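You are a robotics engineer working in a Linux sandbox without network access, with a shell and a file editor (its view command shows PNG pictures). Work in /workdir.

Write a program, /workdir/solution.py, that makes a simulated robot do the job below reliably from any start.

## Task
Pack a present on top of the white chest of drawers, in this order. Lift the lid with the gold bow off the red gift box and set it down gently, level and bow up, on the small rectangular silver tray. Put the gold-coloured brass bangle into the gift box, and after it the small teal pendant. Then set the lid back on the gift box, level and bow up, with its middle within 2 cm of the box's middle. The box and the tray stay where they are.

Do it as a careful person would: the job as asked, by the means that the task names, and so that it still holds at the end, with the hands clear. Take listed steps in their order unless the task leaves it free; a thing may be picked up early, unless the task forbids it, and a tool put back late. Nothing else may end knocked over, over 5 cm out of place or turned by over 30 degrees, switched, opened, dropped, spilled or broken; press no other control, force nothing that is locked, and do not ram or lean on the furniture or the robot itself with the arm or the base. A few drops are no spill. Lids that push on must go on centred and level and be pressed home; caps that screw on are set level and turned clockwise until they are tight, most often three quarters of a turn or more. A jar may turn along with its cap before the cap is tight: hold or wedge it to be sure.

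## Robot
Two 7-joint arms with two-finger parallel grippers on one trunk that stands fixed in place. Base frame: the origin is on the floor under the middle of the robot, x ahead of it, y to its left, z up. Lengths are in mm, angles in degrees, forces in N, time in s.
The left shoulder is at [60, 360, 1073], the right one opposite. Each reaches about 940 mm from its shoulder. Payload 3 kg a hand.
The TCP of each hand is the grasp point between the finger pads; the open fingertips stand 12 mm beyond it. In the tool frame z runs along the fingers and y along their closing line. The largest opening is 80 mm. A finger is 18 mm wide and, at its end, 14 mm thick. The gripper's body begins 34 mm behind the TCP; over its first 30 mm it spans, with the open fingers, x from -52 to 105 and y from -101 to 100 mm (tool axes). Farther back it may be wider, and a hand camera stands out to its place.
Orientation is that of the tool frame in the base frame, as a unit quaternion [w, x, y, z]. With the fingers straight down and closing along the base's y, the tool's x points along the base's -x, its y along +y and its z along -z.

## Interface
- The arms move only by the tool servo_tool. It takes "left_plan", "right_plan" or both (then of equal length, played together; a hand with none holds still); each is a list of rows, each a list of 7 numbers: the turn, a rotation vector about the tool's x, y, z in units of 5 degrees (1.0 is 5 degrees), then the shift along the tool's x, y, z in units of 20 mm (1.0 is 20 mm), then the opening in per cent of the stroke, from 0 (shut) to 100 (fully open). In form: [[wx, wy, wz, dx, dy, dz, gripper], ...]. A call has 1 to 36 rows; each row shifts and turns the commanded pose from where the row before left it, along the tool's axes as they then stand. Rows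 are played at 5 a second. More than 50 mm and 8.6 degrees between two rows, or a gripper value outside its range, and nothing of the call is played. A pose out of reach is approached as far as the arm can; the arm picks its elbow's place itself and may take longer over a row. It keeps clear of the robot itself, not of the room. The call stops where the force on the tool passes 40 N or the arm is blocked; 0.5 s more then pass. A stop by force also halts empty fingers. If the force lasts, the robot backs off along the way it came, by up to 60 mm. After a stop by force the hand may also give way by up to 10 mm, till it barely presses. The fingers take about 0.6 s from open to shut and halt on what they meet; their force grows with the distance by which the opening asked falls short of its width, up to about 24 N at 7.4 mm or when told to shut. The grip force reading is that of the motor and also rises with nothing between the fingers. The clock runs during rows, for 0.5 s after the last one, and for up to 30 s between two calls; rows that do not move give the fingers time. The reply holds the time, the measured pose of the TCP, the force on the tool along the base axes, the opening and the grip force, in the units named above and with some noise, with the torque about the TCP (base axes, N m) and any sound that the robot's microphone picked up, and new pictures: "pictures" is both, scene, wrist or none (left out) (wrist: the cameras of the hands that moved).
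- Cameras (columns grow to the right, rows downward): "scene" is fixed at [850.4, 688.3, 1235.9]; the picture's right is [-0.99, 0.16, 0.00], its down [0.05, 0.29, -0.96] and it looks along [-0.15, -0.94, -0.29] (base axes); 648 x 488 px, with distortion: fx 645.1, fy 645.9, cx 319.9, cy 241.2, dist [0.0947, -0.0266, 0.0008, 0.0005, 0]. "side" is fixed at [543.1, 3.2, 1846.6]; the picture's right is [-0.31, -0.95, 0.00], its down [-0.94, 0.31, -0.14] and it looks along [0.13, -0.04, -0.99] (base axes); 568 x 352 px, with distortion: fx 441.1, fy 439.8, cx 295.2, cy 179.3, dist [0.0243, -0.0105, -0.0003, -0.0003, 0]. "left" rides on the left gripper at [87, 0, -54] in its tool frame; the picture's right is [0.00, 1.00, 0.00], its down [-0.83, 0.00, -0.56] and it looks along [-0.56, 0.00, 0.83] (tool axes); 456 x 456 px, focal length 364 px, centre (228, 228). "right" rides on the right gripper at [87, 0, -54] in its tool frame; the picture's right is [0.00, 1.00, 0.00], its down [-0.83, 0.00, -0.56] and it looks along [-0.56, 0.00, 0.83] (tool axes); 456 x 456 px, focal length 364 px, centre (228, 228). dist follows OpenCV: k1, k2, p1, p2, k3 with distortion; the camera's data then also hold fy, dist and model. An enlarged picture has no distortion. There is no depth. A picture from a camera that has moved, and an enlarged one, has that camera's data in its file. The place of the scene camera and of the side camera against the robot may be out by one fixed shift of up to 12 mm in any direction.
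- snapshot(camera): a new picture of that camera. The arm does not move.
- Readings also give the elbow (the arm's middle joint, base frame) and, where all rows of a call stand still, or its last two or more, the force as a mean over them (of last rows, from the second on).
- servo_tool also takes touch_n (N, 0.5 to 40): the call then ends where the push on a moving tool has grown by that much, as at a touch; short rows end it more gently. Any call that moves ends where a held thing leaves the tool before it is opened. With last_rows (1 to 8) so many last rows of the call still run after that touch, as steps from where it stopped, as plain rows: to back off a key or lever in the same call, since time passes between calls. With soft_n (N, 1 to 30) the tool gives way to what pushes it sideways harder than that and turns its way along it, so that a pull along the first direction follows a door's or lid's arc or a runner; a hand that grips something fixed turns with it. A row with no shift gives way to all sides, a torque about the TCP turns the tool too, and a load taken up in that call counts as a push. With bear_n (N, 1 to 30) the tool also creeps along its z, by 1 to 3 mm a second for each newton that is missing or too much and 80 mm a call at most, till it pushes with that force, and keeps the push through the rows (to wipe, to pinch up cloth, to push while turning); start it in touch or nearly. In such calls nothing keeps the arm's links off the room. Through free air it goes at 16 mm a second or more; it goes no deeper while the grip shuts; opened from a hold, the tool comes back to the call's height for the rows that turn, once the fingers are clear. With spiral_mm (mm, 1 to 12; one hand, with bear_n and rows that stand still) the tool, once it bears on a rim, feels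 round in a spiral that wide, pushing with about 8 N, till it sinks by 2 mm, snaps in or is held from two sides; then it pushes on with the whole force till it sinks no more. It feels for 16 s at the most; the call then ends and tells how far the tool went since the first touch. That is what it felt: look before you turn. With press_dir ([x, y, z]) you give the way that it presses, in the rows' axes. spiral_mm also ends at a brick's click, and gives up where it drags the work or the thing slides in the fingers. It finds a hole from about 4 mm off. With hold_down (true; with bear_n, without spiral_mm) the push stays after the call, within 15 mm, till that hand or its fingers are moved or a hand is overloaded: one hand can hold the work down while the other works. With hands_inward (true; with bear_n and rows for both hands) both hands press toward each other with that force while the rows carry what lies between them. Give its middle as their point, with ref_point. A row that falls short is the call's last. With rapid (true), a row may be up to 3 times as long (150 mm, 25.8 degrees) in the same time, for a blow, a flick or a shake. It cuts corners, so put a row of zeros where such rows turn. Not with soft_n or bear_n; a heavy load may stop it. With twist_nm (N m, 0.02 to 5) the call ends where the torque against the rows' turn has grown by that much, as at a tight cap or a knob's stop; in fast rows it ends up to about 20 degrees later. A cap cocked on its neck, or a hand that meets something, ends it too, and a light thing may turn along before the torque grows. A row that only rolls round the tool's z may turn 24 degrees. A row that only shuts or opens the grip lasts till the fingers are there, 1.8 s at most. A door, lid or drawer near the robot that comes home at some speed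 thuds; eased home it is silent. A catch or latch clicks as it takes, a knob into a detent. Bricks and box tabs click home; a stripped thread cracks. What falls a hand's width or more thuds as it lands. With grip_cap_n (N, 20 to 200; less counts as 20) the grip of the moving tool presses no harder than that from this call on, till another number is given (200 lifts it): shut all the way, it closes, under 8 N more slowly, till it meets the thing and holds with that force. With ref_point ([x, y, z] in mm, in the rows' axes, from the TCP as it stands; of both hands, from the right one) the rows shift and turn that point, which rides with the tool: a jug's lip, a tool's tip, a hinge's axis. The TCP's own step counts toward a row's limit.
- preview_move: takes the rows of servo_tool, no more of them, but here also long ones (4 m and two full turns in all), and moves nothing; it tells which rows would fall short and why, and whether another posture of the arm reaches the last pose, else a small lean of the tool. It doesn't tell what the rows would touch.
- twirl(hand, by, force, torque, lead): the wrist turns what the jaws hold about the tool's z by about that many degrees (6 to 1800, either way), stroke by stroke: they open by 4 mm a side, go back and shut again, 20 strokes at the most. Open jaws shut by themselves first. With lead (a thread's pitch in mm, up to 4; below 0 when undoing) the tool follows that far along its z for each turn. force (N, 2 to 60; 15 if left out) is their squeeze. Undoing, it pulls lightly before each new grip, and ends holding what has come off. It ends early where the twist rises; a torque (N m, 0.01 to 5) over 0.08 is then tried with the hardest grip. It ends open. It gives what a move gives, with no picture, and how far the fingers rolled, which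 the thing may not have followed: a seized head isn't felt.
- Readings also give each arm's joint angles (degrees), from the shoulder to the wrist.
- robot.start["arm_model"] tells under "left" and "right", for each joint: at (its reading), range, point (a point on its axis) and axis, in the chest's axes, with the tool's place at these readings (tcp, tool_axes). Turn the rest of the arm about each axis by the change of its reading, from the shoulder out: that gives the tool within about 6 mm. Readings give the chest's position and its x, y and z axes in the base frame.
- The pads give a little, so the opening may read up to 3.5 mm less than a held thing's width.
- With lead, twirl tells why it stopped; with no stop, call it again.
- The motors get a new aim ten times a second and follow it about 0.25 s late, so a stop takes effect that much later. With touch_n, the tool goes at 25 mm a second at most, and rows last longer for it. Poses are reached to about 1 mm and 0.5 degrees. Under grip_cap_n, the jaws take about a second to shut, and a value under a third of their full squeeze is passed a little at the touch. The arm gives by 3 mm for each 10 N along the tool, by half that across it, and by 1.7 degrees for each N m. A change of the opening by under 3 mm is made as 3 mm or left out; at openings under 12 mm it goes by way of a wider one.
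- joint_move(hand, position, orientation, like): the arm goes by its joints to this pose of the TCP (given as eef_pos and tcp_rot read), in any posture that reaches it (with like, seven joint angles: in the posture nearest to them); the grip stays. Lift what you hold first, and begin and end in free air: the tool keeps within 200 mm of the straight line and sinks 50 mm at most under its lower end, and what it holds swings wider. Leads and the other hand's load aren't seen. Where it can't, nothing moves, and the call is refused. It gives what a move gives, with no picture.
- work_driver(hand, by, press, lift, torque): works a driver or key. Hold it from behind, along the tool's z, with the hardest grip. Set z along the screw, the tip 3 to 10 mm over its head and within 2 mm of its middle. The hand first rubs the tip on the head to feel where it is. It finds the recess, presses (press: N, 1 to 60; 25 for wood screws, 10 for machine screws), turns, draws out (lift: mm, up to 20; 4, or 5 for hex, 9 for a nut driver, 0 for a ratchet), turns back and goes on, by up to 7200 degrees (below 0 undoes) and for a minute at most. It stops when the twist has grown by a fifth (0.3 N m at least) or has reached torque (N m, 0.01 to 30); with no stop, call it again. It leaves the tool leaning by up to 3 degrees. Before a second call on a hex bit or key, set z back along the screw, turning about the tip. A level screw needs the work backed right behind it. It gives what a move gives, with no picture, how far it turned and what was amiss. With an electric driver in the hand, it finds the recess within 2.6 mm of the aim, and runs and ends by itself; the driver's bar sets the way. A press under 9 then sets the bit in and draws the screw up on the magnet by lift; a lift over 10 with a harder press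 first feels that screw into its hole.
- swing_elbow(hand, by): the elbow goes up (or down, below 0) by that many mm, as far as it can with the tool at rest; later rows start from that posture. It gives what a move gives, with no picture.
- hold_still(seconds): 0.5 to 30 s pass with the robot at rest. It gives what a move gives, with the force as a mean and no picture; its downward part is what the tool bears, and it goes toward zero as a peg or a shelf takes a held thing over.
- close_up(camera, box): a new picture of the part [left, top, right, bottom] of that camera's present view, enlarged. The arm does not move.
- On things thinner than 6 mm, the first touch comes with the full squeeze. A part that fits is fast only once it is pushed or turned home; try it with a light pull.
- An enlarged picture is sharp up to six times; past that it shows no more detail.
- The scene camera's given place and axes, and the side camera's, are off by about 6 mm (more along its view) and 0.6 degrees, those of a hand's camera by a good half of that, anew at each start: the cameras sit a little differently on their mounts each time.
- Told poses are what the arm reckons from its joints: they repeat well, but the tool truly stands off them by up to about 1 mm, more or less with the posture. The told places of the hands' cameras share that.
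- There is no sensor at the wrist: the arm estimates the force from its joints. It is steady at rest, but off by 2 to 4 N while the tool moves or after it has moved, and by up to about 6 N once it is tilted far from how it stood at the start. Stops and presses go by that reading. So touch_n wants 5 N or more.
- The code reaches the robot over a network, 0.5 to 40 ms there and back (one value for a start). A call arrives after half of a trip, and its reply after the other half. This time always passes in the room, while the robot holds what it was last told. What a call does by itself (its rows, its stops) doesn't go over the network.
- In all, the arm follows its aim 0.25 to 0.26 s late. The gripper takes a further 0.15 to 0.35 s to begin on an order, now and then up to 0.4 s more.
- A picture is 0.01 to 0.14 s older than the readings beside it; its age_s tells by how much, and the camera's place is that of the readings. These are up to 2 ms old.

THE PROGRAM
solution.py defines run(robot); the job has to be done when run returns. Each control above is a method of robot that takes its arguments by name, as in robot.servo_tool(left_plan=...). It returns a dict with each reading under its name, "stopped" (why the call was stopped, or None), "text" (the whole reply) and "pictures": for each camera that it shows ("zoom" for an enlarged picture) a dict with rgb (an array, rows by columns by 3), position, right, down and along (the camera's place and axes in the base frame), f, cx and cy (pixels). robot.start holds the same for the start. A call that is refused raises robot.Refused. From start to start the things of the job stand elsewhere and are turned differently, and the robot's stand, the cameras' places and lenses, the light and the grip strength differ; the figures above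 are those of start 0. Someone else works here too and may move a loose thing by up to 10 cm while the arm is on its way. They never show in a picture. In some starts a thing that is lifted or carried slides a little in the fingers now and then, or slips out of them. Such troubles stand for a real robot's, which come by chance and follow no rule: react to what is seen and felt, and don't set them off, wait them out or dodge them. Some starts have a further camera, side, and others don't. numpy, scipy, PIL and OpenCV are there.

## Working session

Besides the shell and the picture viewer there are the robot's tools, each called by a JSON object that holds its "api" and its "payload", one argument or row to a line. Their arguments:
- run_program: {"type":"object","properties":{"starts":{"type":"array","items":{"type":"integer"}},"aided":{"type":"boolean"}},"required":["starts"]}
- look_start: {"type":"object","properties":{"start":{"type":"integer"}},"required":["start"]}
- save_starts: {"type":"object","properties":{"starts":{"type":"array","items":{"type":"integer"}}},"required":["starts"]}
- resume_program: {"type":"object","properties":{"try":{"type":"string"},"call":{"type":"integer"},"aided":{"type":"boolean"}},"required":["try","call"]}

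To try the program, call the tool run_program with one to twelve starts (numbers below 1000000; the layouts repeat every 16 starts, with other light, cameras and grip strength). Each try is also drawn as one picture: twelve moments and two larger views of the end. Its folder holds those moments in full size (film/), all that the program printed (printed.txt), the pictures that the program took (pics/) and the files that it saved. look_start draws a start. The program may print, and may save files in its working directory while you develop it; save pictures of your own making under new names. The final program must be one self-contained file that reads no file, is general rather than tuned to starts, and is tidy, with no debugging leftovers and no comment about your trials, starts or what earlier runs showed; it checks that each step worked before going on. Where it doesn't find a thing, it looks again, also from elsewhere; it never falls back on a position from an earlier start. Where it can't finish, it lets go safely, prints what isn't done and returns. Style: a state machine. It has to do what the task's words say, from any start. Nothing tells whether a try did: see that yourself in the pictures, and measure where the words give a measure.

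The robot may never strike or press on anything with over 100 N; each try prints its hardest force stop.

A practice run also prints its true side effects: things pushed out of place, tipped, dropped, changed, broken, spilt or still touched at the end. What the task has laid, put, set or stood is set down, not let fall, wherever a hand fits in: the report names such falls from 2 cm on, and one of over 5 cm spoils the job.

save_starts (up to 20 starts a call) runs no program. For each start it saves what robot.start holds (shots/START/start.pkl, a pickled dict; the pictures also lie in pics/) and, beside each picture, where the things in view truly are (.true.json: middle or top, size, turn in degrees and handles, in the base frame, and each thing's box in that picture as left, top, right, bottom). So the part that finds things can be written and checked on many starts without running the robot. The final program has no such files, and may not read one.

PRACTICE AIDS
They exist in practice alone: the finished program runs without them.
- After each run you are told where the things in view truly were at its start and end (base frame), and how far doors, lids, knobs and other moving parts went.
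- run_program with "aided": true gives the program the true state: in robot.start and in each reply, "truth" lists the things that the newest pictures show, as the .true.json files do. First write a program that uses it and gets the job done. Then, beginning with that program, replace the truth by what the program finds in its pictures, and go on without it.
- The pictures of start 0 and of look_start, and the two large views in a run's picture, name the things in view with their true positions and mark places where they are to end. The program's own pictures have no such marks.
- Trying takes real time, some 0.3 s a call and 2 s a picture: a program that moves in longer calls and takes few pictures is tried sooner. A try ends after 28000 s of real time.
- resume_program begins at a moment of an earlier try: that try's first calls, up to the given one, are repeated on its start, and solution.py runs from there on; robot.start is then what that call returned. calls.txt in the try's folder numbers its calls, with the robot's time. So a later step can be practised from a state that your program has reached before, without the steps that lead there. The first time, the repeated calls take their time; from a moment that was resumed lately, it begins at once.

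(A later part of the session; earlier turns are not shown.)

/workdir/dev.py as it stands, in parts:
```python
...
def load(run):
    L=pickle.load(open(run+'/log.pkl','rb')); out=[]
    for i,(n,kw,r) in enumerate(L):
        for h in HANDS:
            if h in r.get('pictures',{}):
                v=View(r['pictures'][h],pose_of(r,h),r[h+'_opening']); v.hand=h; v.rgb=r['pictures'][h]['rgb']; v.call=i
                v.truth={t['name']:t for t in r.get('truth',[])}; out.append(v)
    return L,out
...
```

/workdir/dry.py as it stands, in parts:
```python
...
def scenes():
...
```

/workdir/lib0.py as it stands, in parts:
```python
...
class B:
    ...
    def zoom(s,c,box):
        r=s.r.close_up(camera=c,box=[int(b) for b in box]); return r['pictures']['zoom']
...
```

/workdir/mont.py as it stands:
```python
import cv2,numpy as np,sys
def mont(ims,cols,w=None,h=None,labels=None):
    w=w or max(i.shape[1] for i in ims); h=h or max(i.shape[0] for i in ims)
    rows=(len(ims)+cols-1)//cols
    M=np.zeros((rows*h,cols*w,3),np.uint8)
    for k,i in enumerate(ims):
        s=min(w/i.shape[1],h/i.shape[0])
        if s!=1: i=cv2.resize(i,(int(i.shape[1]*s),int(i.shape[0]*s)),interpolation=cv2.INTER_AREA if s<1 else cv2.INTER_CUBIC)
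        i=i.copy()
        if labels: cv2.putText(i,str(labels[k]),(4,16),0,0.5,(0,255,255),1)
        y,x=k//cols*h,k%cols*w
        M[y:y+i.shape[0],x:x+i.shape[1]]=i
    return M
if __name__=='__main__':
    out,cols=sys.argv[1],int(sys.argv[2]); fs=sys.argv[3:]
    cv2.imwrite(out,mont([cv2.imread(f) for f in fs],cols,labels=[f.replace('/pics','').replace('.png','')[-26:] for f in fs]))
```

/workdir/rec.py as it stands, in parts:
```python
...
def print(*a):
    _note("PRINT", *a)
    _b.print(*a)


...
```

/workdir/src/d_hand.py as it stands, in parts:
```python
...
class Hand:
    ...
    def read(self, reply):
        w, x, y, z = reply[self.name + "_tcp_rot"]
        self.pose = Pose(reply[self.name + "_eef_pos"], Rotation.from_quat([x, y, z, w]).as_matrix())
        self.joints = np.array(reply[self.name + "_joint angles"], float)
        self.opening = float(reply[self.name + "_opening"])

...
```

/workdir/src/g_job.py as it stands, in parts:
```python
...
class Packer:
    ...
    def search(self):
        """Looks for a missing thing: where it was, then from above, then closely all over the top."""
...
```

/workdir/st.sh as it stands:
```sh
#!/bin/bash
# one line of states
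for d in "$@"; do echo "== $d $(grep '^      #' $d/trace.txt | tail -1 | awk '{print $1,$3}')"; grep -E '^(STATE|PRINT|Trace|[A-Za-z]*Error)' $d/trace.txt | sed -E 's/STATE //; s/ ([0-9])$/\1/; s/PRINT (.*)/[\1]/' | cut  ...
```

```bash
cd /workdir && ./st.sh runs/010_* runs/009_*; for s in 31 22; do grep -v '^        truth' runs/010_start$s/trace.txt | cut -c1-170 | awk '/STATE grasp 3/{p=1} p' | head -60; done
```

```text
== runs/010_start17 #162 t=243
survey0 OK0 choose0 approach1 draw_nearer1 OK1 choose1 approach2 OK2 choose2 approach3 grasp3 carry3 set_down3 [Setback: the lid stopped short of its seat] recover3 carry3 set_down3 check3 choose3 finish3 [The present is packed.] 
== runs/010_start22 #177 t=261
survey0 OK0 choose0 approach1 draw_nearer1 OK1 OK2 choose2 approach3 grasp3 [Setback: stopped in row 3 (left hand): the held thing left the tool; the commanded pose is now the measured o recover3 [Lost the lid] search3 OK3 choose3 finish3 [Setback: no clear way] recover3 search3 choose3 finish3 [The present is packed.] 
== runs/010_start23 #142 t=216
survey0 OK0 choose0 approach1 OK1 OK2 OK3 choose3 finish3 [The present is packed.] 
== runs/010_start28 #183 t=261
survey0 OK0 OK1 OK2 choose2 approach3 grasp3 carry3 [Setback: stopped in row 7 (right hand): the held thing left the tool; the commanded pose is now the measured  recover3 [Lost the lid] search3 choose3 approach3 choose3 [No clear way to take the lid] survey3 OK3 choose3 finish3 [The present is packed.] 
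== runs/010_start30 #132 t=195
survey0 OK0 OK1 OK2 OK3 choose3 finish3 [The present is packed.] 
== runs/010_start31 #176 t=256
survey0 OK0 choose0 approach1 draw_nearer1 OK1 OK2 choose2 approach3 grasp3 carry3 set_down3 [Setback: stopped in row 3 (right hand): the held thing left the tool; the commanded pose is now the measured  recover3 [Lost the lid] search3 OK3 choose3 finish3 [The present is packed.] 
== runs/009_start17 #104 t=156
survey0 OK0 choose0 approach1 choose1 approach1 [Setback: no clear way] recover1 search1 choose1 approach1 [Setback: no clear way] recover1 search1 choose1 approach1 [Setback: no clear way] recover1 search1 choose1 approach1 [Setback: no clear way] recover1 search1 choose1 approach1 [Setback: no clear way] recover1 search1 choose1 give_up1 [Not done: the bangle into the box; the pendant into the box; the lid onto the box] 
== runs/009_start19 #134 t=180
survey0 OK0 OK1 OK2 OK3 choose3 finish3 [The present is packed.] 
== runs/009_start22 #138 t=197
survey0 choose0 approach0 grasp0 carry0 set_down0 [Setback: no clear way] recover0 carry0 set_down0 [Setback: no clear way] recover0 carry0 set_down0 [Setback: no clear way] recover0 carry0 set_down0 [Setback: no clear way] recover0 carry0 set_down0 [Setback: no clear way] recover0 carry0 put_back0 survey0 choose0 approach0 grasp0 carry0 set_down0 [Setback: no clear way] recover0 carry0 set_down0 [Setback: no clear way] recover0 carry0 set_down0 [Setback: no clear way] recover0 carry0 set_down0 [Setback: no clear way] recover0 carry0 set_down0 [Setback: no clear way] recover0 carry0 put_back0 survey0 choose0 give_up0 [Not done: the lid onto the tray; the bangle into the box; the pendant into the box; the lid onto the box] 
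== runs/009_start31 #96 t=149
survey0 OK0 choose0 approach1 [Setback: no clear way] recover1 search1 choose1 approach1 [Setback: no clear way] recover1 search1 choose1 approach1 [Setback: no clear way] recover1 search1 choose1 approach1 [Setback: no clear way] recover1 search1 choose1 approach1 [Setback: no clear way] recover1 search1 choose1 give_up1 [Not done: the bangle into the box; the pendant into the box; the lid onto the box] 
STATE grasp 3
      #125 r t=193 n=1 [645.5, 55.7, 939.3] op 37.9 F[0, 2, 1] q[20, 31, 17, 103, -18, 28, -165] 
      #126 r t=196 n=13 [645.1, 55.5, 919.5] op 37.9 F[0, 0, 3] q[20, 33, 16, 103, -20, 26, -164] 
      #127 r t=197 n=2 [645.1, 55.5, 919.5] op 15.5 F[1, 0, 3] q[21, 33, 16, 103, -20, 26, -164] 
      #128 r t=198 n=3 [644.6, 55.2, 938.8] op 15.5 F[0, 0, -2] q[21, 31, 15, 103, -17, 28, -166] 
      #129 r t=199 n=1 [644.6, 55.2, 938.8] op 15.5 F[-1, 0, -2] q[21, 31, 15, 103, -17, 28, -166] PIC 
    still_held True held [-14.4  -0.1  47.8]   nfit 1 [647.0, 56.7, 889.0] yaw 31.9 tilt 0.5 0.97 0.72
STATE carry 3
      #130 r t=200 n=2 [644.8, 55.7, 961.9] op 15.0 F[0, 1, 0] q[20, 29, 16, 103, -16, 30, -166] 
      #131 r t=203 n=9 [752.6, -77.3, 961.7] op 15.0 F[0, 2, 0] q[19, 33, 5, 94, -18, 35, -145] 
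      #132 r t=203 n=1 [752.2, -77.9, 961.8] op 15.0 F[-1, 0, 0] q[19, 33, 5, 94, -18, 36, -145] 
      #133 r t=204 n=1 [752.5, -77.9, 961.7] op 15.0 F[0, 1, -1] q[19, 33, 5, 94, -18, 36, -145] PIC 
    still_held True held [-20.1   0.1  62.7]   nfit 2 [757.1, -78.0, 907.7] yaw 0.2 tilt 2.1 0.25 0.73 | [755.8, -77.9, 895.9] yaw 0.3 tilt 2.3 0.96 0.69
    locate box -> [850.3, -77.6, 860.0] yaw -0.5 tilt 0.0   nfit 2 [850.3, -77.6, 860.4] yaw -0.5 tilt 0.0 0.99 0.57 | [850.3, -77.6, 860.4] yaw -0.5 tilt 0.0 0.99 0.57
    locate bangle -> [852.0, -75.9, 864.0] yaw -0.5 tilt 0.0   nfit 2 [851.2, -75.7, 866.8] yaw -0.2 tilt 3.7 0.93 0.69 | [852.0, -75.9, 864.4] yaw -0.8 tilt 0.0 0.89 0.6
    locate pendant -> [851.0, -75.7, 864.0] yaw 145.7 tilt 0.0   nfit 2 [850.5, -75.7, 866.0] yaw 146.4 tilt 0.0 1.00 1.00 | [851.0, -75.7, 864.2] yaw 145.7 tilt 0.0 0.98
STATE set_down 3
      #134 r t=205 n=1 [752.4, -78.0, 966.2] op 15.0 F[1, 1, 0] q[19, 33, 5, 94, -18, 36, -145] 
      #135 r t=206 n=5 [843.9, -76.9, 964.6] op 15.0 F[0, 2, 1] q[18, 50, 5, 65, -17, 45, -149] 
      #136 r t=207 n=1 [845.2, -77.8, 965.6] op 15.0 F[1, 2, 1] q[18, 50, 5, 65, -17, 45, -149] 
      #137 r t=208 n=1 [845.2, -77.9, 965.7] op 15.0 F[1, 2, 1] q[18, 50, 5, 65, -17, 45, -149] PIC 
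    still_held True held [-23.8   0.2  61.8]   nfit 1 [847.3, -78.2, 899.6] yaw -0.7 tilt 4.4 1.00 0.41
      #138 r t=209 n=3 [842.2, -76.1, 966.7] op 0.0 F[0, 0, -1] q[20, 47, 2, 71, -17, 38, -147] STOP stopped in row 3 (right hand): the held thing left the tool; the comm
PRINT Setback: stopped in row 3 (right hand): the held thing left the tool; the commanded pose is now the measured one
STATE recover 3
      #139 r t=210 n=1 [842.6, -75.9, 966.6] op 0.0 F[0, -1, 0] q[20, 48, 2, 71, -17, 38, -147] PIC 
    still_held False held [-23.8   0.2  61.8]   nfit 0 
PRINT Lost the lid
      #140 r t=211 n=2 [842.6, -75.9, 966.6] op 38.1 F[1, -1, 0] q[20, 48, 2, 71, -17, 38, -147] 
      #141 r t=212 n=1 [842.6, -75.9, 966.6] op 38.1 F[1, -1, 0] q[20, 48, 2, 71, -17, 38, -147] 
STATE search 3
      #142 r t=213 n=3 [810.7, -89.2, 966.1] op 38.1 F[2, 3, 2] q[9, 40, 13, 88, -16, 24, -170] 
      #143 r t=214 n=1 [811.7, -89.7, 950.5] op 38.1 F[0, 2, 0] q[9, 41, 12, 88, -17, 22, -169] 
      #144 r t=215 n=2 [812.0, -89.9, 950.7] op 80.1 F[0, 2, 0] q[9, 41, 12, 88, -17, 23, -169] 
      #145 r t=216 n=1 [812.0, -89.9, 950.7] op 80.1 F[0, 2, 0] q[9, 41, 12, 88, -17, 23, -169] PIC 
    locate lid -> [842.9, -76.7, 877.8] yaw -1.1 tilt 22.0   nfit 4 [842.9, -76.7, 877.8] yaw -1.1 tilt 22.0 0.75 1.00 | [839.9, -76.5, 866.4] yaw -1.1 tilt 0.0 0.31 1.00
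STATE choose 3
    plan lid right score 34 lean 42 head -0
STATE approach 3
      #146 r t=218 n=2 [812.0, -89.9, 950.6] op 38.1 F[0, 2, 0] q[9, 41, 12, 88, -17, 23, -169] 
      #147 r t=218 n=1 [812.2, -90.9, 968.7] op 38.1 F[0, 2, 1] q[8, 40, 13, 87, -17, 24, -170] 
      #148 r t=220 n=3 [777.5, -75.2, 980.2] op 38.1 F[1, 2, 0] q[36, 34, -18, 99, -34, 11, -124] 
      #149 r t=220 n=1 [777.8, -76.2, 978.9] op 38.1 F[1, 2, 1] q[36, 34, -18, 99, -34, 12, -124] 
      #150 r t=221 n=1 [777.9, -76.2, 979.1] op 38.1 F[1, 2, 1] q[36, 34, -18, 99, -34, 12, -124] PIC 
    locate lid -> [842.5, -77.4, 878.6] yaw -1.3 tilt 22.0   nfit 2 [842.5, -77.4, 878.6] yaw -1.3 tilt 22.0 0.79 1.00 | [840.9, -77.0, 866.1] yaw -1.0 tilt 0.0 0.29 1.00
      #151 r t=222 n=2 [822.2, -77.0, 969.0] op 38.1 F[0, 2, 1] q[32, 42, -15, 88, -28, 15, -131] 
      #152 r t=223 n=1 [822.1, -76.4, 946.9] op 38.1 F[0, 2, -1] q[32, 44, -15, 88, -29, 13, -129] 
      #153 r t=224 n=1 [821.9, -76.1, 945.8] op 38.1 F[1, 2, 0] q[32, 44, -15, 88, -29, 13, -129] PIC 
    locate lid -> [843.0, -77.2, 878.1] yaw -1.2 tilt 21.5   nfit 2 [843.0, -77.2, 878.1] yaw -1.2 tilt 21.5 0.72 0.68 | [840.2, -77.4, 866.0] yaw -1.2 tilt 0.0 0.32 0.69
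STATE grasp 3
      #154 r t=224 n=1 [823.3, -77.0, 946.3] op 38.1 F[0, 2, -1] q[31, 44, -15, 87, -29, 13, -130] 
      #155 r t=228 n=14 [823.3, -77.3, 924.5] op 38.1 F[0, 2, 2] q[31, 46, -15, 87, -29, 12, -129] 
      #156 r t=229 n=2 [823.3, -77.2, 924.8] op 17.5 F[0, 2, 2] q[31, 46, -15, 87, -29, 12, -129] 
      #157 r t=230 n=4 [823.5, -77.5, 946.2] op 17.3 F[0, 2, -1] q[30, 44, -14, 87, -29, 13, -130] 
      #158 r t=231 n=1 [823.4, -77.3, 946.2] op 17.3 F[0, 2, -1] q[30, 44, -14, 87, -29, 13, -130] PIC 
    still_held True held [-16.2   0.4  48. ]   nfit 1 [842.9, -78.0, 899.5] yaw -5.3 tilt 22.5 1.00 0.44
STATE carry 3
      #159 r t=232 n=1 [823.5, -77.5, 962.9] op 17.3 F[0, 3, -2] q[30, 42, -13, 87, -29, 15, -131] 
      #160 r t=234 n=5 [754.2, -84.5, 962.8] op 17.2 F[1, 2, -1] q[17, 33, 6, 93, -15, 36, -152] 
      #161 r t=234 n=1 [756.3, -85.4, 962.5] op 17.2 F[0, 2, 0] q[17, 34, 6, 93, -15, 37, -153] 
STATE grasp 3
      #132 l t=200 n=1 [891.5, 115.3, 938.6] op 38.0 F[0, -1, 0] q[22, 54, -7, 72, 6, 12, -179] 
      #133 l t=204 n=13 [891.7, 113.8, 919.8] op 38.0 F[0, 0, 1] q[23, 56, -8, 71, 9, 11, -181] 
      #134 l t=205 n=2 [891.7, 113.8, 920.3] op 15.2 F[0, 0, 2] q[23, 56, -8, 71, 9, 11, -181] 
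      #135 l t=206 n=3 [891.3, 114.0, 939.7] op 0.0 F[1, -1, 0] q[23, 54, -8, 72, 8, 13, -180] STOP stopped in row 3 (left hand): the held thing left the tool; the comman
PRINT Setback: stopped in row 3 (left hand): the held thing left the tool; the commanded pose is now the measured one
STATE recover 3
      #136 l t=207 n=1 [891.3, 114.0, 939.8] op 0.0 F[2, -1, 0] q[23, 54, -8, 72, 8, 13, -180] PIC 
    still_held False held [-32.5  -0.9  39.7]   nfit 0 
PRINT Lost the lid
      #137 l t=208 n=2 [891.3, 114.0, 939.7] op 38.0 F[1, -1, 0] q[23, 54, -8, 72, 8, 13, -180] 
      #138 l t=209 n=2 [891.6, 113.8, 949.4] op 38.0 F[1, -3, -1] q[23, 53, -8, 72, 8, 13, -180] 
STATE search 3
      #139 l t=210 n=1 [855.3, 126.1, 950.1] op 38.0 F[0, -1, -2] q[20, 45, -3, 85, 8, 10, -185] 
      #140 l t=211 n=1 [855.4, 125.9, 950.4] op 38.0 F[1, -1, -1] q[20, 45, -3, 85, 8, 10, -185] 
      #141 l t=212 n=2 [855.2, 124.7, 950.2] op 80.0 F[0, -2, -1] q[20, 45, -3, 85, 8, 10, -185] 
      #142 l t=213 n=1 [855.2, 124.7, 950.2] op 80.0 F[0, -1, -1] q[20, 45, -3, 85, 8, 10, -185] PIC 
    locate lid -> [894.9, 113.7, 869.0] yaw -12.2 tilt 0.0   nfit 2 [895.0, 113.8, 869.7] yaw -12.2 tilt 0.4 0.77 1.00 | [894.9, 113.7, 869.6] yaw -12.2 tilt 0.0 0.77 1.0
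STATE choose 3
    plan lid left score 23 lean 42 head -11
STATE approach 3
      #143 l t=214 n=2 [855.2, 124.7, 950.2] op 38.4 F[0, -1, -1] q[20, 45, -3, 85, 8, 10, -185] 
      #144 l t=215 n=1 [833.0, 126.2, 950.7] op 38.4 F[0, -1, 1] q[26, 42, -10, 93, 7, 4, -177] 
      #145 l t=216 n=1 [833.2, 126.1, 942.7] op 38.4 F[0, 0, 2] q[27, 43, -11, 92, 7, 4, -176] 
      #146 l t=217 n=1 [833.1, 126.2, 942.8] op 38.4 F[-1, -1, 1] q[27, 43, -11, 92, 7, 4, -176] PIC 
    locate lid -> [895.0, 114.1, 869.0] yaw -12.1 tilt 0.0   nfit 2 [895.0, 114.1, 870.2] yaw -12.1 tilt 0.3 0.72 1.00 | [895.0, 114.1, 870.0] yaw -12.1 tilt 0.0 0.72 1.0
      #147 l t=218 n=2 [891.8, 114.7, 938.9] op 38.4 F[0, -2, 0] q[24, 54, -11, 72, 9, 13, -177] 
      #148 l t=219 n=1 [891.9, 113.9, 937.7] op 38.4 F[1, 0, -1] q[24, 55, -10, 72, 8, 12, -178] 
      #149 l t=219 n=1 [891.9, 113.9, 937.8] op 38.4 F[1, 0, -1] q[24, 55, -10, 72, 8, 12, -178] PIC 
    locate lid -> [895.5, 113.9, 869.0] yaw -12.2 tilt 0.0   nfit 2 [895.9, 113.5, 868.9] yaw -12.3 tilt 1.9 0.87 0.43 | [895.5, 113.9, 869.3] yaw -12.2 tilt 0.0 0.87 0.4
STATE grasp 3
      #150 l t=220 n=1 [893.2, 115.1, 938.6] op 38.4 F[1, -1, -2] q[24, 55, -11, 71, 9, 13, -177] 
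      #151 l t=223 n=13 [892.6, 114.4, 917.2] op 38.4 F[0, 1, 1] q[25, 57, -11, 71, 8, 11, -176] 
      #152 l t=224 n=2 [892.6, 114.4, 917.5] op 17.2 F[0, 1, 1] q[24, 57, -11, 71, 8, 11, -176] 
      #153 l t=226 n=3 [892.4, 114.6, 937.9] op 17.2 F[0, -2, 0] q[25, 55, -11, 72, 7, 13, -176] 
      #154 l t=226 n=1 [892.4, 114.6, 937.8] op 17.2 F[0, -2, 0] q[25, 55, -11, 72, 7, 13, -176] PIC 
    still_held True held [-29.4   0.2  38.6]   nfit 1 [896.4, 113.9, 889.5] yaw -18.4 tilt 0.6 1.00 0.49
STATE carry 3
      #155 l t=229 n=9 [722.6, 115.3, 938.5] op 17.2 F[-2, -2, -1] q[41, 30, -21, 118, 4, -8, -168] 
      #156 l t=231 n=8 [709.1, -31.6, 961.1] op 17.2 F[0, 0, 1] q[78, 48, -52, 101, 18, 15, -145] 
      #157 l t=232 n=1 [709.4, -30.6, 959.4] op 17.2 F[0, -1, -1] q[78, 48, -52, 101, 18, 15, -145] 
      #158 l t=233 n=1 [709.7, -30.4, 959.6] op 17.2 F[0, 0, 0] q[78, 48, -51, 101, 18, 16, -145] PIC 
    still_held True held [-29.4   0.2  38.7]   nfit 1 [713.0, -30.2, 911.1] yaw -3.7 tilt 0.3 1.00 0.42
    locate box -> [808.3, -25.1, 860.0] yaw -3.9 tilt 0.0   nfit 2 [808.3, -25.1, 860.8] yaw -3.9 tilt 0.0 1.00 0.76 | [808.3, -25.1, 860.8] yaw -3.9 tilt 0.0 1.00 0.76
    locate bangle -> [809.5, -22.9, 864.0] yaw 9.1 tilt 0.0   nfit 2 [809.2, -22.9, 865.4] yaw 7.2 tilt 0.3 0.98 0.98 | [809.5, -22.9, 864.7] yaw 6.9 tilt 0.0 0.97 0.98
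    locate pendant -> [807.9, -23.5, 864.0] yaw 151.3 tilt 0.0   nfit 2 [806.2, -23.6, 869.0] yaw 150.7 tilt 0.0 1.00 1.00 | [807.9, -23.5, 864.1] yaw 151.3 tilt 0.0 1.00
STATE set_down 3
      #159 l t=234 n=5 [804.7, -24.6, 959.9] op 17.2 F[0, -1, 1] q[61, 58, -45, 77, 19, 24, -148] 
      #160 l t=235 n=1 [805.2, -25.9, 947.7] op 17.2 F[1, -1, 2] q[60, 59, -44, 77, 19, 22, -148] 
      #161 l t=236 n=1 [805.2, -25.9, 947.9] op 17.2 F[1, -1, 2] q[60, 59, -44, 77, 19, 22, -148] PIC 
    still_held True held [-29.3   0.2  38.7]   nfit 1 [808.9, -25.4, 899.5] yaw -3.9 tilt 0.3 1.00 0.41
      #162 l t=236 n=1 [805.1, -25.9, 949.2] op 17.2 F[2, -1, -1] q[60, 59, -44, 77, 19, 23, -148] 
      #163 l t=242 n=27 [805.2, -25.0, 914.8] op 17.2 F[0, -2, 1] q[59, 62, -42, 76, 18, 20, -146] STOP stopped in row 25 (left hand): the force on the tool changed by as
      #164 l t=243 n=2 [805.1, -25.2, 914.5] op 38.4 F[0, -2, 0] q[59, 62, -43, 76, 18, 20, -146] 
      #165 l t=245 n=5 [804.5, -25.7, 947.9] op 38.4 F[0, -2, -1] q[60, 58, -43, 77, 17, 22, -146] 
STATE check 3
      #166 l t=246 n=2 [759.7, -27.6, 967.7] op 38.4 F[1, -2, 0] q[68, 51, -46, 90, 14, 19, -145] 
      #167 l t=246 n=1 [759.2, -28.8, 967.9] op 38.4 F[0, -1, -1] q[68, 51, -47, 89, 14, 19, -144] 
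      #168 l t=247 n=1 [759.2, -28.6, 967.8] op 38.4 F[0, -1, -1] q[68, 51, -47, 89, 14, 19, -144] PIC 
    locate lid -> [808.7, -24.9, 866.0] yaw -3.5 tilt 0.0   nfit 2 [808.7, -25.0, 866.9] yaw -3.5 tilt 0.2 0.78 0.96 | [808.7, -24.9, 866.7] yaw -3.5 tilt 0.0 0.78 0.96
```

```bash
cd /workdir && cat > lidtab.py <<'EOF'
import sys,re
for d in sys.argv[1:]:
    try: L=open(d+'/trace.txt').read().split('\n')
    except: continue
    out=[];on=False;name=None
    for i,l in enumerate(L):
        m=re.match(r'STATE (\w+) (\d)',l)
        if m:
            if m[1]=='grasp':
                on=m[2] in sys.argv[0:0] or m[2] in ('0','3')
                if on:
                    ops=[re.search(r'op ([\d.]+)',x)[1] for x in L[i+1:i+6] if x.startswith('      #')]
                    out.append('\n   step%s op %s'%(m[2],ops[2:4]))
            if m[1] in('check','search'): on=False
        if on and 'still_held' in l: out.append(re.sub(r'\s+',' ',re.search(r'(True|False) held (\[.*?\])',l)[0].replace(' held','').replace('True','')))
        if on and 'left the tool' in l and l.startswith('PRINT'): out.append('LOST')
    print(d,' '.join(out))
EOF
python3 lidtab.py runs/00[6-9]* runs/010*
```

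```text
runs/008_start19 
   step0 op ['17.1', '17.1']  [-15.6 0.5 48.2]  [-16.2 0.2 48. ]  [-15.9 1.8 46.5]  [-15.6 2.3 45.8]  [-15.2 2.5 45.7]  [-17.9 1.7 46.6]  [-16.7 1.2 47. ]  [-16.1 1. 46.4] 
   step3 op ['15.0', '15.0']  [-10.9 -0.2 50. ]  [-11.1 0.1 50. ]  [-9.4 -0.4 50.2]  [-8.8 -0.6 50.1]  [-10.9 -0.1 50. ]  [-11. 0.1 50. ]  [-11. 0. 50.1] 
   step3 op ['15.0', '15.0']  [-10.8 -0.5 50.9]  [-11. -0. 50.8]  [-9.5 -0.5 51. ]  [-9.1 -0.9 50.7]  [-10.6 -0.6 50.9]  [-10.6 -0.5 50.9]  [-10.6 -0.3 51.1] 
   step3 op ['15.0', '15.0']  [-10.9 -0.1 50. ]  [-11. 0.2 50. ]  [-9.1 -0.4 50.2]  [-8.6 -0.6 50.2]  [-11.1 -0.1 50. ]  [-11.1 0.1 49.9]  [-11.1 0.1 49.9] 
   step3 op ['15.4', '15.4']  [-10.6 -0. 50.1]  [-10.8 0.3 50.1]  [-8.7 -0.3 50.3]  [-8.1 -0.6 50.2]  [-10.8 -0. 50. ]  [-10.9 0.2 50. ]  [-10.9 0.3 50.1] 
   step3 op ['15.0', '15.0']  [-11.1 -0.1 50.3]  [-11.2 0.1 50.3]  [-9.2 -0.4 50.5]  [-9.7 -0.4 50.4]  [-11. -0.2 50.3]  [-11.1 -0.1 50.3]  [-11.1 -0. 50.4]
runs/009_start17 
   step0 op ['17.3', '17.1']  [-26.2 0.5 42.4]  [-25.9 0.3 42.4]  [-26. 0.4 42.2]
runs/009_start19 
   step0 op ['15.4', '15.0']  [-10.5 -0.2 49.7]  [-10.6 -0.4 49.6]  [-10.5 -0.3 49.7] 
   step3 op ['15.4', '15.4']  [-11. -0.2 49.5]  [-11. -0.1 49.4]  [-11. -0.1 49.5]
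runs/009_start22 
   step0 op ['17.2', '17.2']  [-28.9 0.4 40.3]  [-28.7 -0.5 40.4]  [-28.7 -0.5 40.4]  [-28.7 -0.5 40.4]  [-28.7 -0.5 40.5]  [-28.7 -0.5 40.5]  [-28.7 -0.5 40.4]  [-28.7 -0.5 40.4]  [-28.7 -0.5 40.4]  [-28.7 -0.5 40.4]  [-28.7 -0.5 40.4] 
   step0 op ['17.2', '14.8']  [-35.5 -0.8 52.9]  [-35.4 -0.9 52.9]  [-35.4 -0.9 52.9]  [-35.3 -1. 52.9]  [-35.3 -1. 52.9]  [-35.4 -0.9 52.9]  [-35.4 -0.9 52.9]  [-35.4 -0.9 52.9]  [-35.4 -0.9 52.9]  [-35.4 -0.9 52.9]  [-35.4 -0.9 52.9]
runs/009_start31 
   step0 op ['15.5', '15.5']  [-15. -0. 47.6]  [-14.9 -0.3 47.2]  [-14.9 -0.2 47.5]
runs/010_start17 
   step0 op ['15.3', '15.3']  [-23.9 0.4 43.8]  [-23.5 0.2 43.8]  [-23.6 0.4 43.7] 
   step3 op ['15.1', '15.1']  [-27.8 0.3 41.9]  [-28.1 0.2 41.8]  [-28.1 0.2 41.9]  [-28.1 0.2 41.9]  [-28. 0.2 41.9]  [-28. 0.2 42. ]
runs/010_start22 
   step0 op ['17.2', '17.2']  [-29.6 0.2 39. ]  [-29.4 0.1 39. ]  [-29.5 0.1 39.1] 
   step3 op ['15.2', '0.0'] LOST False [-32.5 -0.9 39.7] 
   step3 op ['17.2', '17.2']  [-29.4 0.2 38.6]  [-29.4 0.2 38.7]  [-29.3 0.2 38.7]
runs/010_start23 
   step0 op ['15.6', '15.6']  [-14.7 -0.1 49.1]  [-14.7 -0.2 49.1]  [-14.8 -0.2 49.1] 
   step3 op ['17.4', '17.4']  [-16.3 0.8 48.3]  [-16.3 0.9 48.3]  [-16.3 0.8 48.3]
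runs/010_start28 
   step0 op ['17.4', '17.4']  [-19.8 0.7 48.1]  [-19.7 0.7 48.1]  [-19.6 0.7 48.1] 
   step3 op ['17.4', '15.6']  [-18.3 -0.2 46.7] LOST False [-18.3 -0.2 46.7] 
   step3 op ['15.6', '15.6']  [-17.6 -0.2 45.8]  [-17.7 -0.2 46. ]  [-17.7 -0.2 46. ]
runs/010_start30 
   step0 op ['17.1', '17.1']  [-24.1 0.5 45.2]  [-23.9 0.5 44.9]  [-24. 0.4 45. ] 
   step3 op ['15.4', '15.4']  [-18. -0.3 46. ]  [-18. -0.2 46.1]  [-18.1 -0.2 46.3]
runs/010_start31 
   step0 op ['15.6', '15.6']  [-14.5 -0.3 46.9]  [-14.4 -0.5 46.2]  [-14.3 -0.4 46.8] 
   step3 op ['15.5', '15.5']  [-14.4 -0.1 47.8]  [-20.1 0.1 62.7]  [-23.8 0.2 61.8] LOST False [-23.8 0.2 61.8] 
   step3 op ['17.5', '17.3']  [-16.2 0.4 48. ]  [-16.2 0.3 48. ]  [-16.2 0.3 48.1]
```

```bash
cd /workdir && ls shots | head -30; python3 - <<'EOF'
import json,glob
f=sorted(glob.glob('shots/3/pics/*.true.json'))[0]
for t in json.load(open(f)) if isinstance(json.load(open(f)),list) else json.load(open(f))['things']:
    if 'lid' in t['name'] or 'box' in t['name']: print(t)
EOF
ls runs/010_start31 runs/010_start31/pics | head -60; ls runs/002_start3/pics runs/003_start3/pics runs/004_start3/pics
```

```text
0
1
10
11
12
13
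14
15
2
3
4
5
6
7
8
9
{'name': 'box lid', 'centre': [799.0, -73.0, 892.0], 'size': [89.0, 89.0, 52.0], 'yaw': -180.0, 'tilt': 0, 'foot_top_z': [866.0, 918.0], 'box': [0, 177, 89, 261]}
{'name': 'gift box', 'centre': [799.0, -73.0, 876.0], 'size': [81.0, 81.0, 32.0], 'yaw': -180.0, 'tilt': 0, 'foot_top_z': [860.0, 892.0]}
runs/010_start31:
calls.txt
film
film.png
log.pkl
pics
printed.txt
solution.py
trace.txt

runs/010_start31/pics:
000_left.json
000_left.png
000_right.json
000_right.png
000_scene.json
000_scene.png
000_side.json
000_side.png
009_left.json
009_left.png
011_left.json
011_left.png
014_left.json
014_left.png
019_right.json
019_right.png
021_right.json
021_right.png
024_right.json
024_right.png
031_right.json
031_right.png
035_right.json
035_right.png
041_right.json
041_right.png
045_right.json
045_right.png
048_right.json
048_right.png
058_right.json
058_right.png
063_right.json
063_right.png
067_right.json
067_right.png
079_right.json
079_right.png
082_right.json
082_right.png
089_right.json
089_right.png
094_right.json
094_right.png
097_right.json
097_right.png
106_right.json
106_right.png
111_right.json
runs/002_start3/pics:
000_left.json
000_left.png
000_right.json
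000_right.png
000_scene.json
000_scene.png
000_side.json
000_side.png
001_scene.json
001_scene.png
002_zoom.json
002_zoom.png
003_side.json
003_side.png
004_zoom.json
004_zoom.png
005_scene.json
005_scene.png
006_zoom.json
006_zoom.png
007_scene.json
007_scene.png
008_zoom.json
008_zoom.png
014_scene.json
014_scene.png
015_zoom.json
015_zoom.png
017_scene.json
017_scene.png
018_zoom.json
018_zoom.png
019_right.json
019_right.png

runs/003_start3/pics:
000_left.json
000_left.png
000_right.json
000_right.png
000_scene.json
000_scene.png
000_side.json
000_side.png
002_scene.json
002_scene.png
003_zoom.json
003_zoom.png
004_scene.json
004_scene.png
005_zoom.json
005_zoom.png
007_scene.json
007_scene.png
008_zoom.json
008_zoom.png
009_scene.json
009_scene.png
010_zoom.json
010_zoom.png
012_scene.json
012_scene.png
013_zoom.json
013_zoom.png
019_scene.json
019_scene.png
020_zoom.json
020_zoom.png
021_right.json
021_right.png
022_scene.json
022_scene.png
023_side.json
023_side.png

runs/004_start3/pics:
000_left.json
000_left.png
000_right.json
000_right.png
000_scene.json
000_scene.png
000_side.json
000_side.png
009_scene.json
009_scene.png
010_zoom.json
010_zoom.png
012_right.json
012_right.png
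014_scene.json
014_scene.png
015_zoom.json
015_zoom.png
016_right.json
016_right.png
021_scene.json
021_scene.png
022_zoom.json
022_zoom.png
025_right.json
025_right.png
027_right.json
027_right.png
028_scene.json
028_scene.png
029_zoom.json
029_zoom.png
031_right.json
031_right.png
036_scene.json
036_scene.png
037_zoom.json
037_zoom.png
039_scene.json
039_scene.png
040_zoom.json
040_zoom.png
041_right.json
041_right.png
043_right.json
043_right.png
045_scene.json
045_scene.png
046_zoom.json
046_zoom.png
049_right.json
049_right.png
051_right.json
051_right.png
059_right.json
059_right.png
065_right.json
065_right.png
073_right.json
073_right.png
079_right.json
079_right.png
```

```bash
cd /workdir && python3 - <<'EOF'
import cv2,glob
from mont import mont
fs=sorted(glob.glob('runs/00[234]_start3/pics/*zoom.png'))
ims=[cv2.resize(cv2.imread(f),(400,300)) for f in fs]
cv2.imwrite('v/a.png',mont(ims,4,labels=[f[5:8]+f[-13:-9] for f in fs]))
print(len(fs))
EOF
```

```text
19
```

View /workdir/v/a.png

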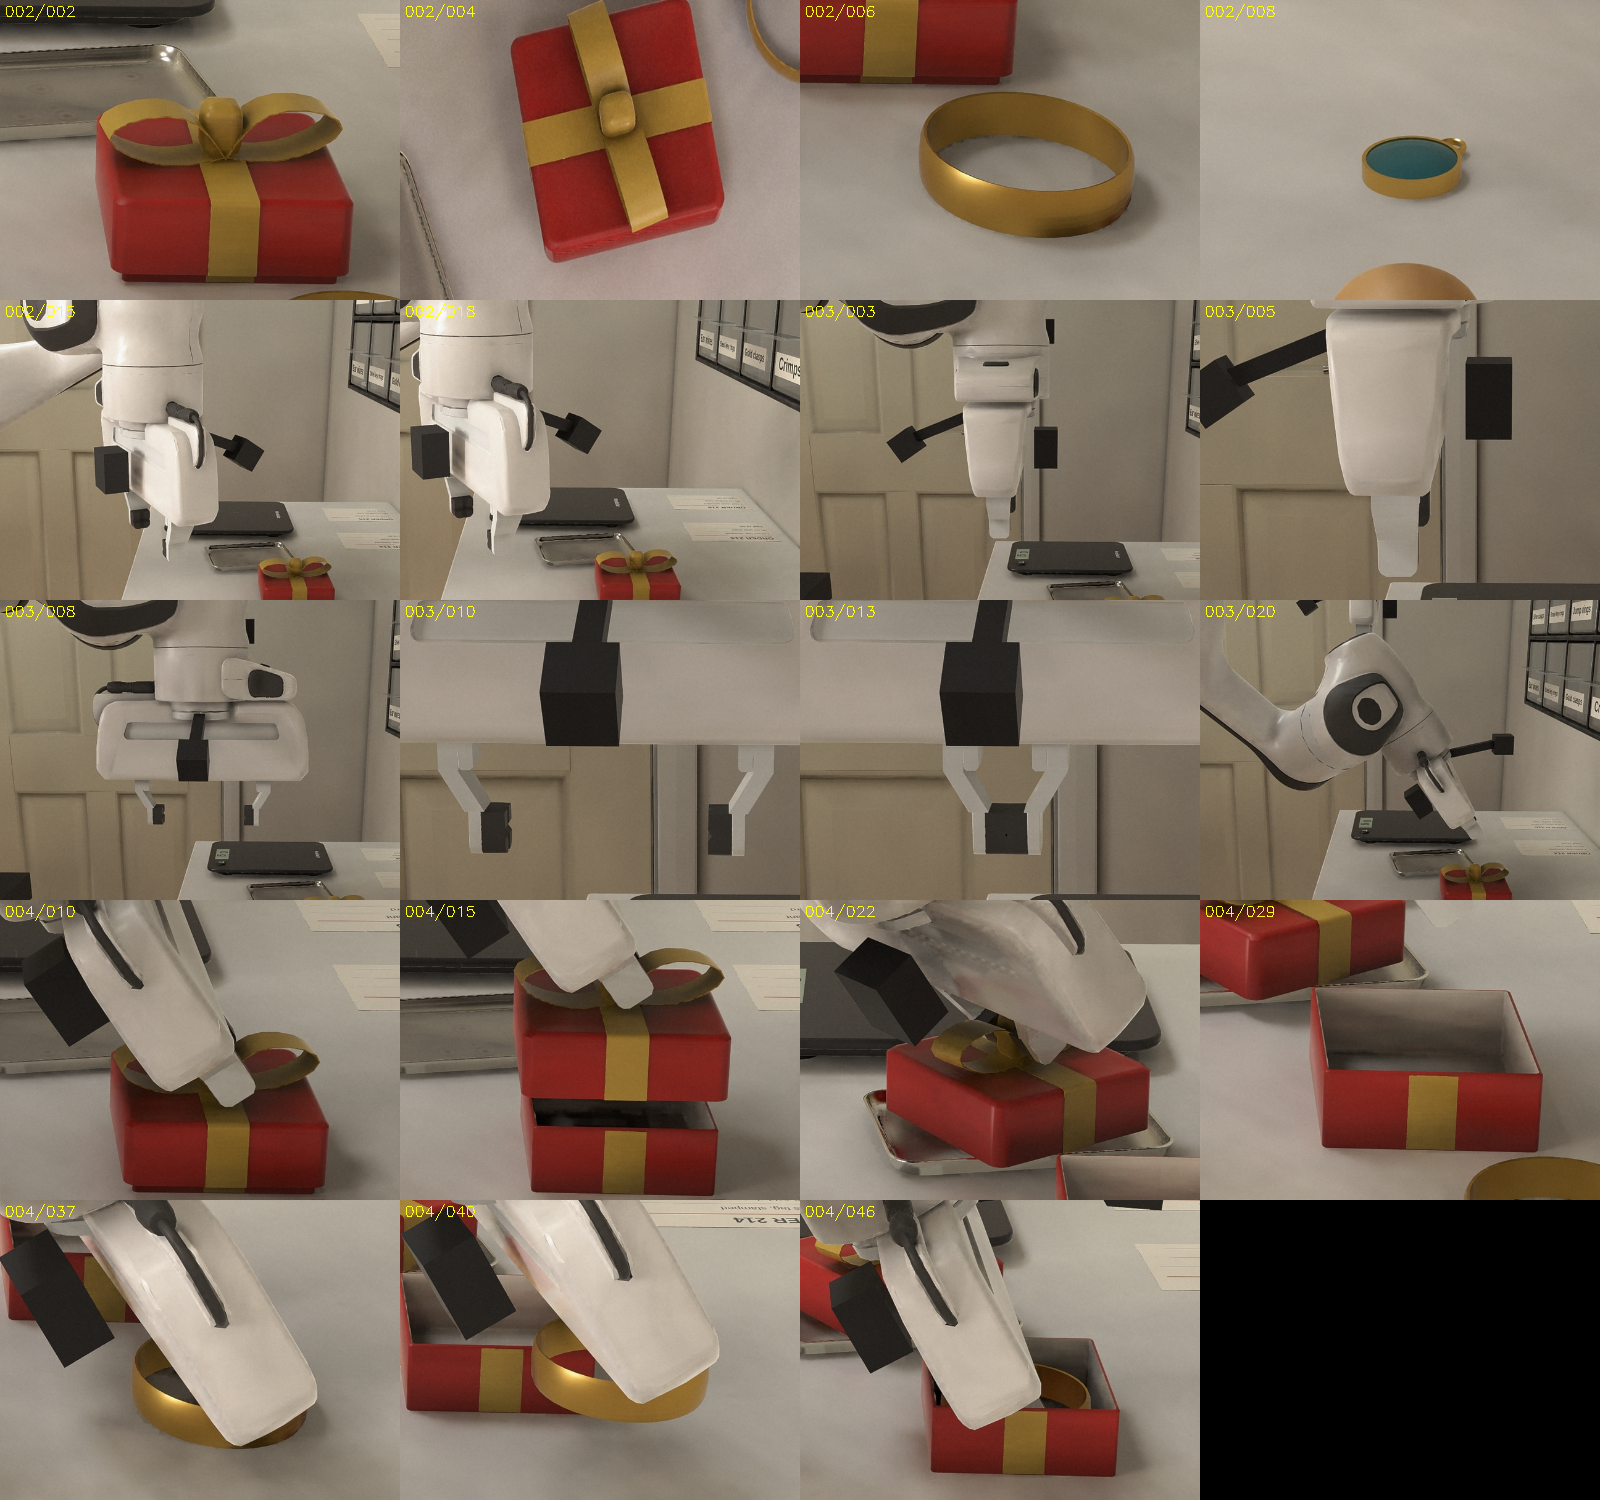

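```bash
cd /workdir && grep -v '^        truth' runs/010_start22/trace.txt | cut -c1-150 | awk '/STATE finish 3/{p=1} p'; cat dry.py; cat dev.py; python3 - <<'EOF'
import pickle
S=pickle.load(open('v/scenes.pkl','rb')) if 0 else None
import json,glob
for k in range(16):
    T={}
    for f in glob.glob('shots/%d/pics/*.true.json'%k):
        j=json.load(open(f)); j=j if isinstance(j,list) else j['things']
        for t in j: T[t['name']]=t
    ch=[t for n,t in T.items() if 'chest' in n or 'drawers' in n]
    g=lambda n:[int(x) for x in T[n]['centre'][:2]] if n in T else None
    print(k,[(t.get('centre') or t.get('top'),t.get('size')) for t in ch][:1],'box',g('gift box'),'tray',[ (g(n),T[n]['yaw']) for n in T if 'tray' in n],'ban',g('brass bangle'),'pen',g('teal resin pendant'))
EOF
```

```text
STATE finish 3
PRINT Setback: no clear way
STATE recover 3
      #169 l t=250 n=1 [759.2, -28.7, 967.8] op 38.4 F[0, -1, -1] q[68, 51, -47, 89, 14, 19, -144] 
STATE search 3
      #170 l t=252 n=5 [773.7, -7.6, 968.5] op 38.4 F[-3, -2, 0] q[40, 41, -15, 86, 18, 25, -191] 
      #171 l t=252 n=1 [773.0, -5.5, 950.1] op 38.4 F[0, -1, -1] q[40, 42, -15, 87, 21, 23, -193] 
      #172 l t=254 n=2 [773.0, -5.6, 949.8] op 80.0 F[0, -1, -1] q[40, 42, -15, 87, 21, 23, -193] 
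      #173 l t=254 n=1 [772.9, -5.6, 949.8] op 80.0 F[0, -1, -1] q[40, 42, -15, 87, 21, 23, -193] PIC 
    locate lid -> [808.2, -26.0, 866.0] yaw -3.4 tilt 0.0   nfit 2 [808.3, -26.1, 866.5] yaw -3.4 tilt 0.4 0.78 1.00 | [808.2, -26.0, 866.4] yaw -3.4 
STATE choose 3
STATE finish 3
      #174 l t=255 n=1 [772.2, -5.8, 969.5] op 80.0 F[0, -1, 1] q[40, 40, -16, 87, 20, 25, -192] 
      #175 l t=256 n=2 [693.2, -5.6, 970.5] op 80.0 F[-2, -1, -3] q[48, 29, -18, 106, 20, 16, -190] 
      #176 l t=260 n=13 [561.0, 449.6, 1150.9] op 80.0 F[1, -1, 1] q[30, -31, -40, 144, -27, 28, -172] 
      #177 l t=261 n=1 [559.6, 450.0, 1149.5] op 80.0 F[-2, -1, 0] q[29, -31, -40, 144, -27, 28, -172] 
PRINT The present is packed.
# kinematic dry run: real survey scene, perfect looks afterwards
from dev import *
import os
from multiprocessing import Pool
def scenes():
    out={}
    for run in RUNS+['runs/009_start19']+sys.argv[2:]:
        L,V,M,T=survey(run); V=[v for v in V if v.call>0][:6]
        sc=Scene(V)
        for n in ('tray','lid','bangle','pendant'): sc.locate(n,V)
        sc.poses['box']=level(*sc.poses['lid'].p[:2],TOP,sc.poses['lid'].yaw); sc.poses['lid']=sc.poses['box'].moved(UP*6)
        sc.map_clutter(V)
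        k=[i for i,(n,kw,r) in enumerate(L) if r.get('pictures')][6]
        out[int(run.split('start')[1])%16]=(sc.__dict__,L[0][2],L[min(k+1,len(L)-1)][2])
    pickle.dump(out,open('v/scenes.pkl','wb'))
if sys.argv[1]=='make': scenes(); sys.exit()
S=pickle.load(open('v/scenes.pkl','rb'))
class Rob:
    Refused=type('R',(Exception,),{})
def one(job):
    lay,seed=job; d,start,after=S[lay]; log=[]; rng=np.random.default_rng(seed)
    rob=Rob(); rob.start=start
    P=Packer(rob); sc=Scene.__new__(Scene); sc.__dict__=dict(d); sc.poses=dict(d['poses']); P.scene=sc
    note=''
    if seed:
        name=['bangle','pendant'][seed%2]; tree=sc.tree([name])
        while True:
            a=rng.uniform(0,360); q=sc.poses[name].moved(toward(a)*rng.uniform(40,100))
            if tree.query(q(BODIES[name]))[0].min()>12 and sc.front+30<q.p[0]<sc.front+TOP_DEPTH-45 and tree.query(q.p+UP*6)[0]>20: break
        sc.poses[name]=q; note='%s->%s'%(name,q.p[:2].round())
    worst=[99,0]
    def play(self,poses,**o):
        for p in poses:
            q=self.arm.solve(self.joints,p)
            if q is None: log.append('!IK'); continue
            self.joints=q; self.pose=p
        if P.held is not None: worst[1]=max(worst[1],(self.pose@P.held).p[2]-TOP)
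        self.opening=GRIPS[P.name].width if self.asked==GRIPS[P.name].squeeze and (P.plan.shift is None) else self.asked
        return {'stopped':None}
    Hand.play=play
    class V_:
        def without(s,p): return s
    Hand.look=lambda s:V_()
    Scene.locate=lambda s,n,v,r=0:s.poses[n].at_height(s.rest(n,s.poses[n].p)) if s.poses.update({n:s.poses[n].at_height(s.rest(n,s.poses[n].p))}) is None else 0
    Packer.still_held=lambda s,v:True
    Packer.run.__globals__['tray_is_gone']=lambda *a:False
    def survey_(s): log.append('survey'); s.use(None); return s.choose
    Packer.survey=survey_; Packer.unfold=lambda s:s.choose
    Packer.run.__globals__['print']=lambda *a:log.append('['+' '.join(map(str,a))+']')
    for h in P.hands:
        h.read(after)
        for p in h.pose.steps_to(parked(h),30,8): h.joints=h.arm.solve(h.joints,p); h.pose=p
    rd=Packer.reach_down
    def reach(s):
        t=s.scene.poses[s.name]@s.plan.grip
        log.append('%s%s:%s%.0f/%.0f(%.0f)'%(s.name[0],'' if s.plan.shift is None else 'DRAG',s.hand.name[0].upper(),180-t.tilt,wrap(tool_heading(t)),s.plan.score)); rd(s)
    P.reach_down=lambda:reach(P)
    t=time.time()
    try: P.run()
    except Exception as e:
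        import traceback; log.append(traceback.format_exc()[-400:])
    ok='packed' in log[-1]
    return ok,'%2d %d %s %s t%.0f h%.0f %s'%(lay,seed,'ok ' if ok else 'BAD',note,time.time()-t,worst[1],' '.join(log[:-1] if ok else log)[:330])
import builtins
if __name__=='__main__':
    seeds=eval(sys.argv[1]); lays=eval(sys.argv[2]) if len(sys.argv)>2 else sorted(S)
    with Pool(os.cpu_count(),maxtasksperchild=1) as p: R=p.map(one,[(l,s) for l in lays for s in seeds],1)
    for ok,r in R:
        if len(R)<30 or not ok or '[' in r.split(' t')[1] or '!' in r: builtins.print(r)
    builtins.print(sum(ok for ok,_ in R),'of',len(R))
import pickle,time,sys,glob
from mont import mont
exec(''.join(open(f).read() for f in sorted(glob.glob('src/*.py'))))
def pose_of(r,h):
    w,x,y,z=r[h+'_tcp_rot']; return Pose(r[h+'_eef_pos'],Rotation.from_quat([x,y,z,w]).as_matrix())
def load(run):
    L=pickle.load(open(run+'/log.pkl','rb')); out=[]
    for i,(n,kw,r) in enumerate(L):
        for h in HANDS:
            if h in r.get('pictures',{}):
                v=View(r['pictures'][h],pose_of(r,h),r[h+'_opening']); v.hand=h; v.rgb=r['pictures'][h]['rgb']; v.call=i
                v.truth={t['name']:t for t in r.get('truth',[])}; out.append(v)
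    return L,out
def survey(run):
    L,V=load(run); M={}
    for h in HANDS:
        M[h]=calibrate([v for v in V if v.hand==h][:4])
        for v in V:
            if v.hand==h: v.aim(M[h])
    T={}
    for v in V[:8]: T.update(v.truth)
    return L,V,M,T
RUNS=['runs/006_start16']+sorted(glob.glob('runs/007_*'))
TN={'lid':'box lid','bangle':'brass bangle','pendant':'teal resin pendant','box':'gift box','tray':'silver tray'}Traceback (most recent call last):
  File "<stdin>", line 11, in <module>
  File "<stdin>", line 10, in <lambda>
KeyError: 'centre'
```

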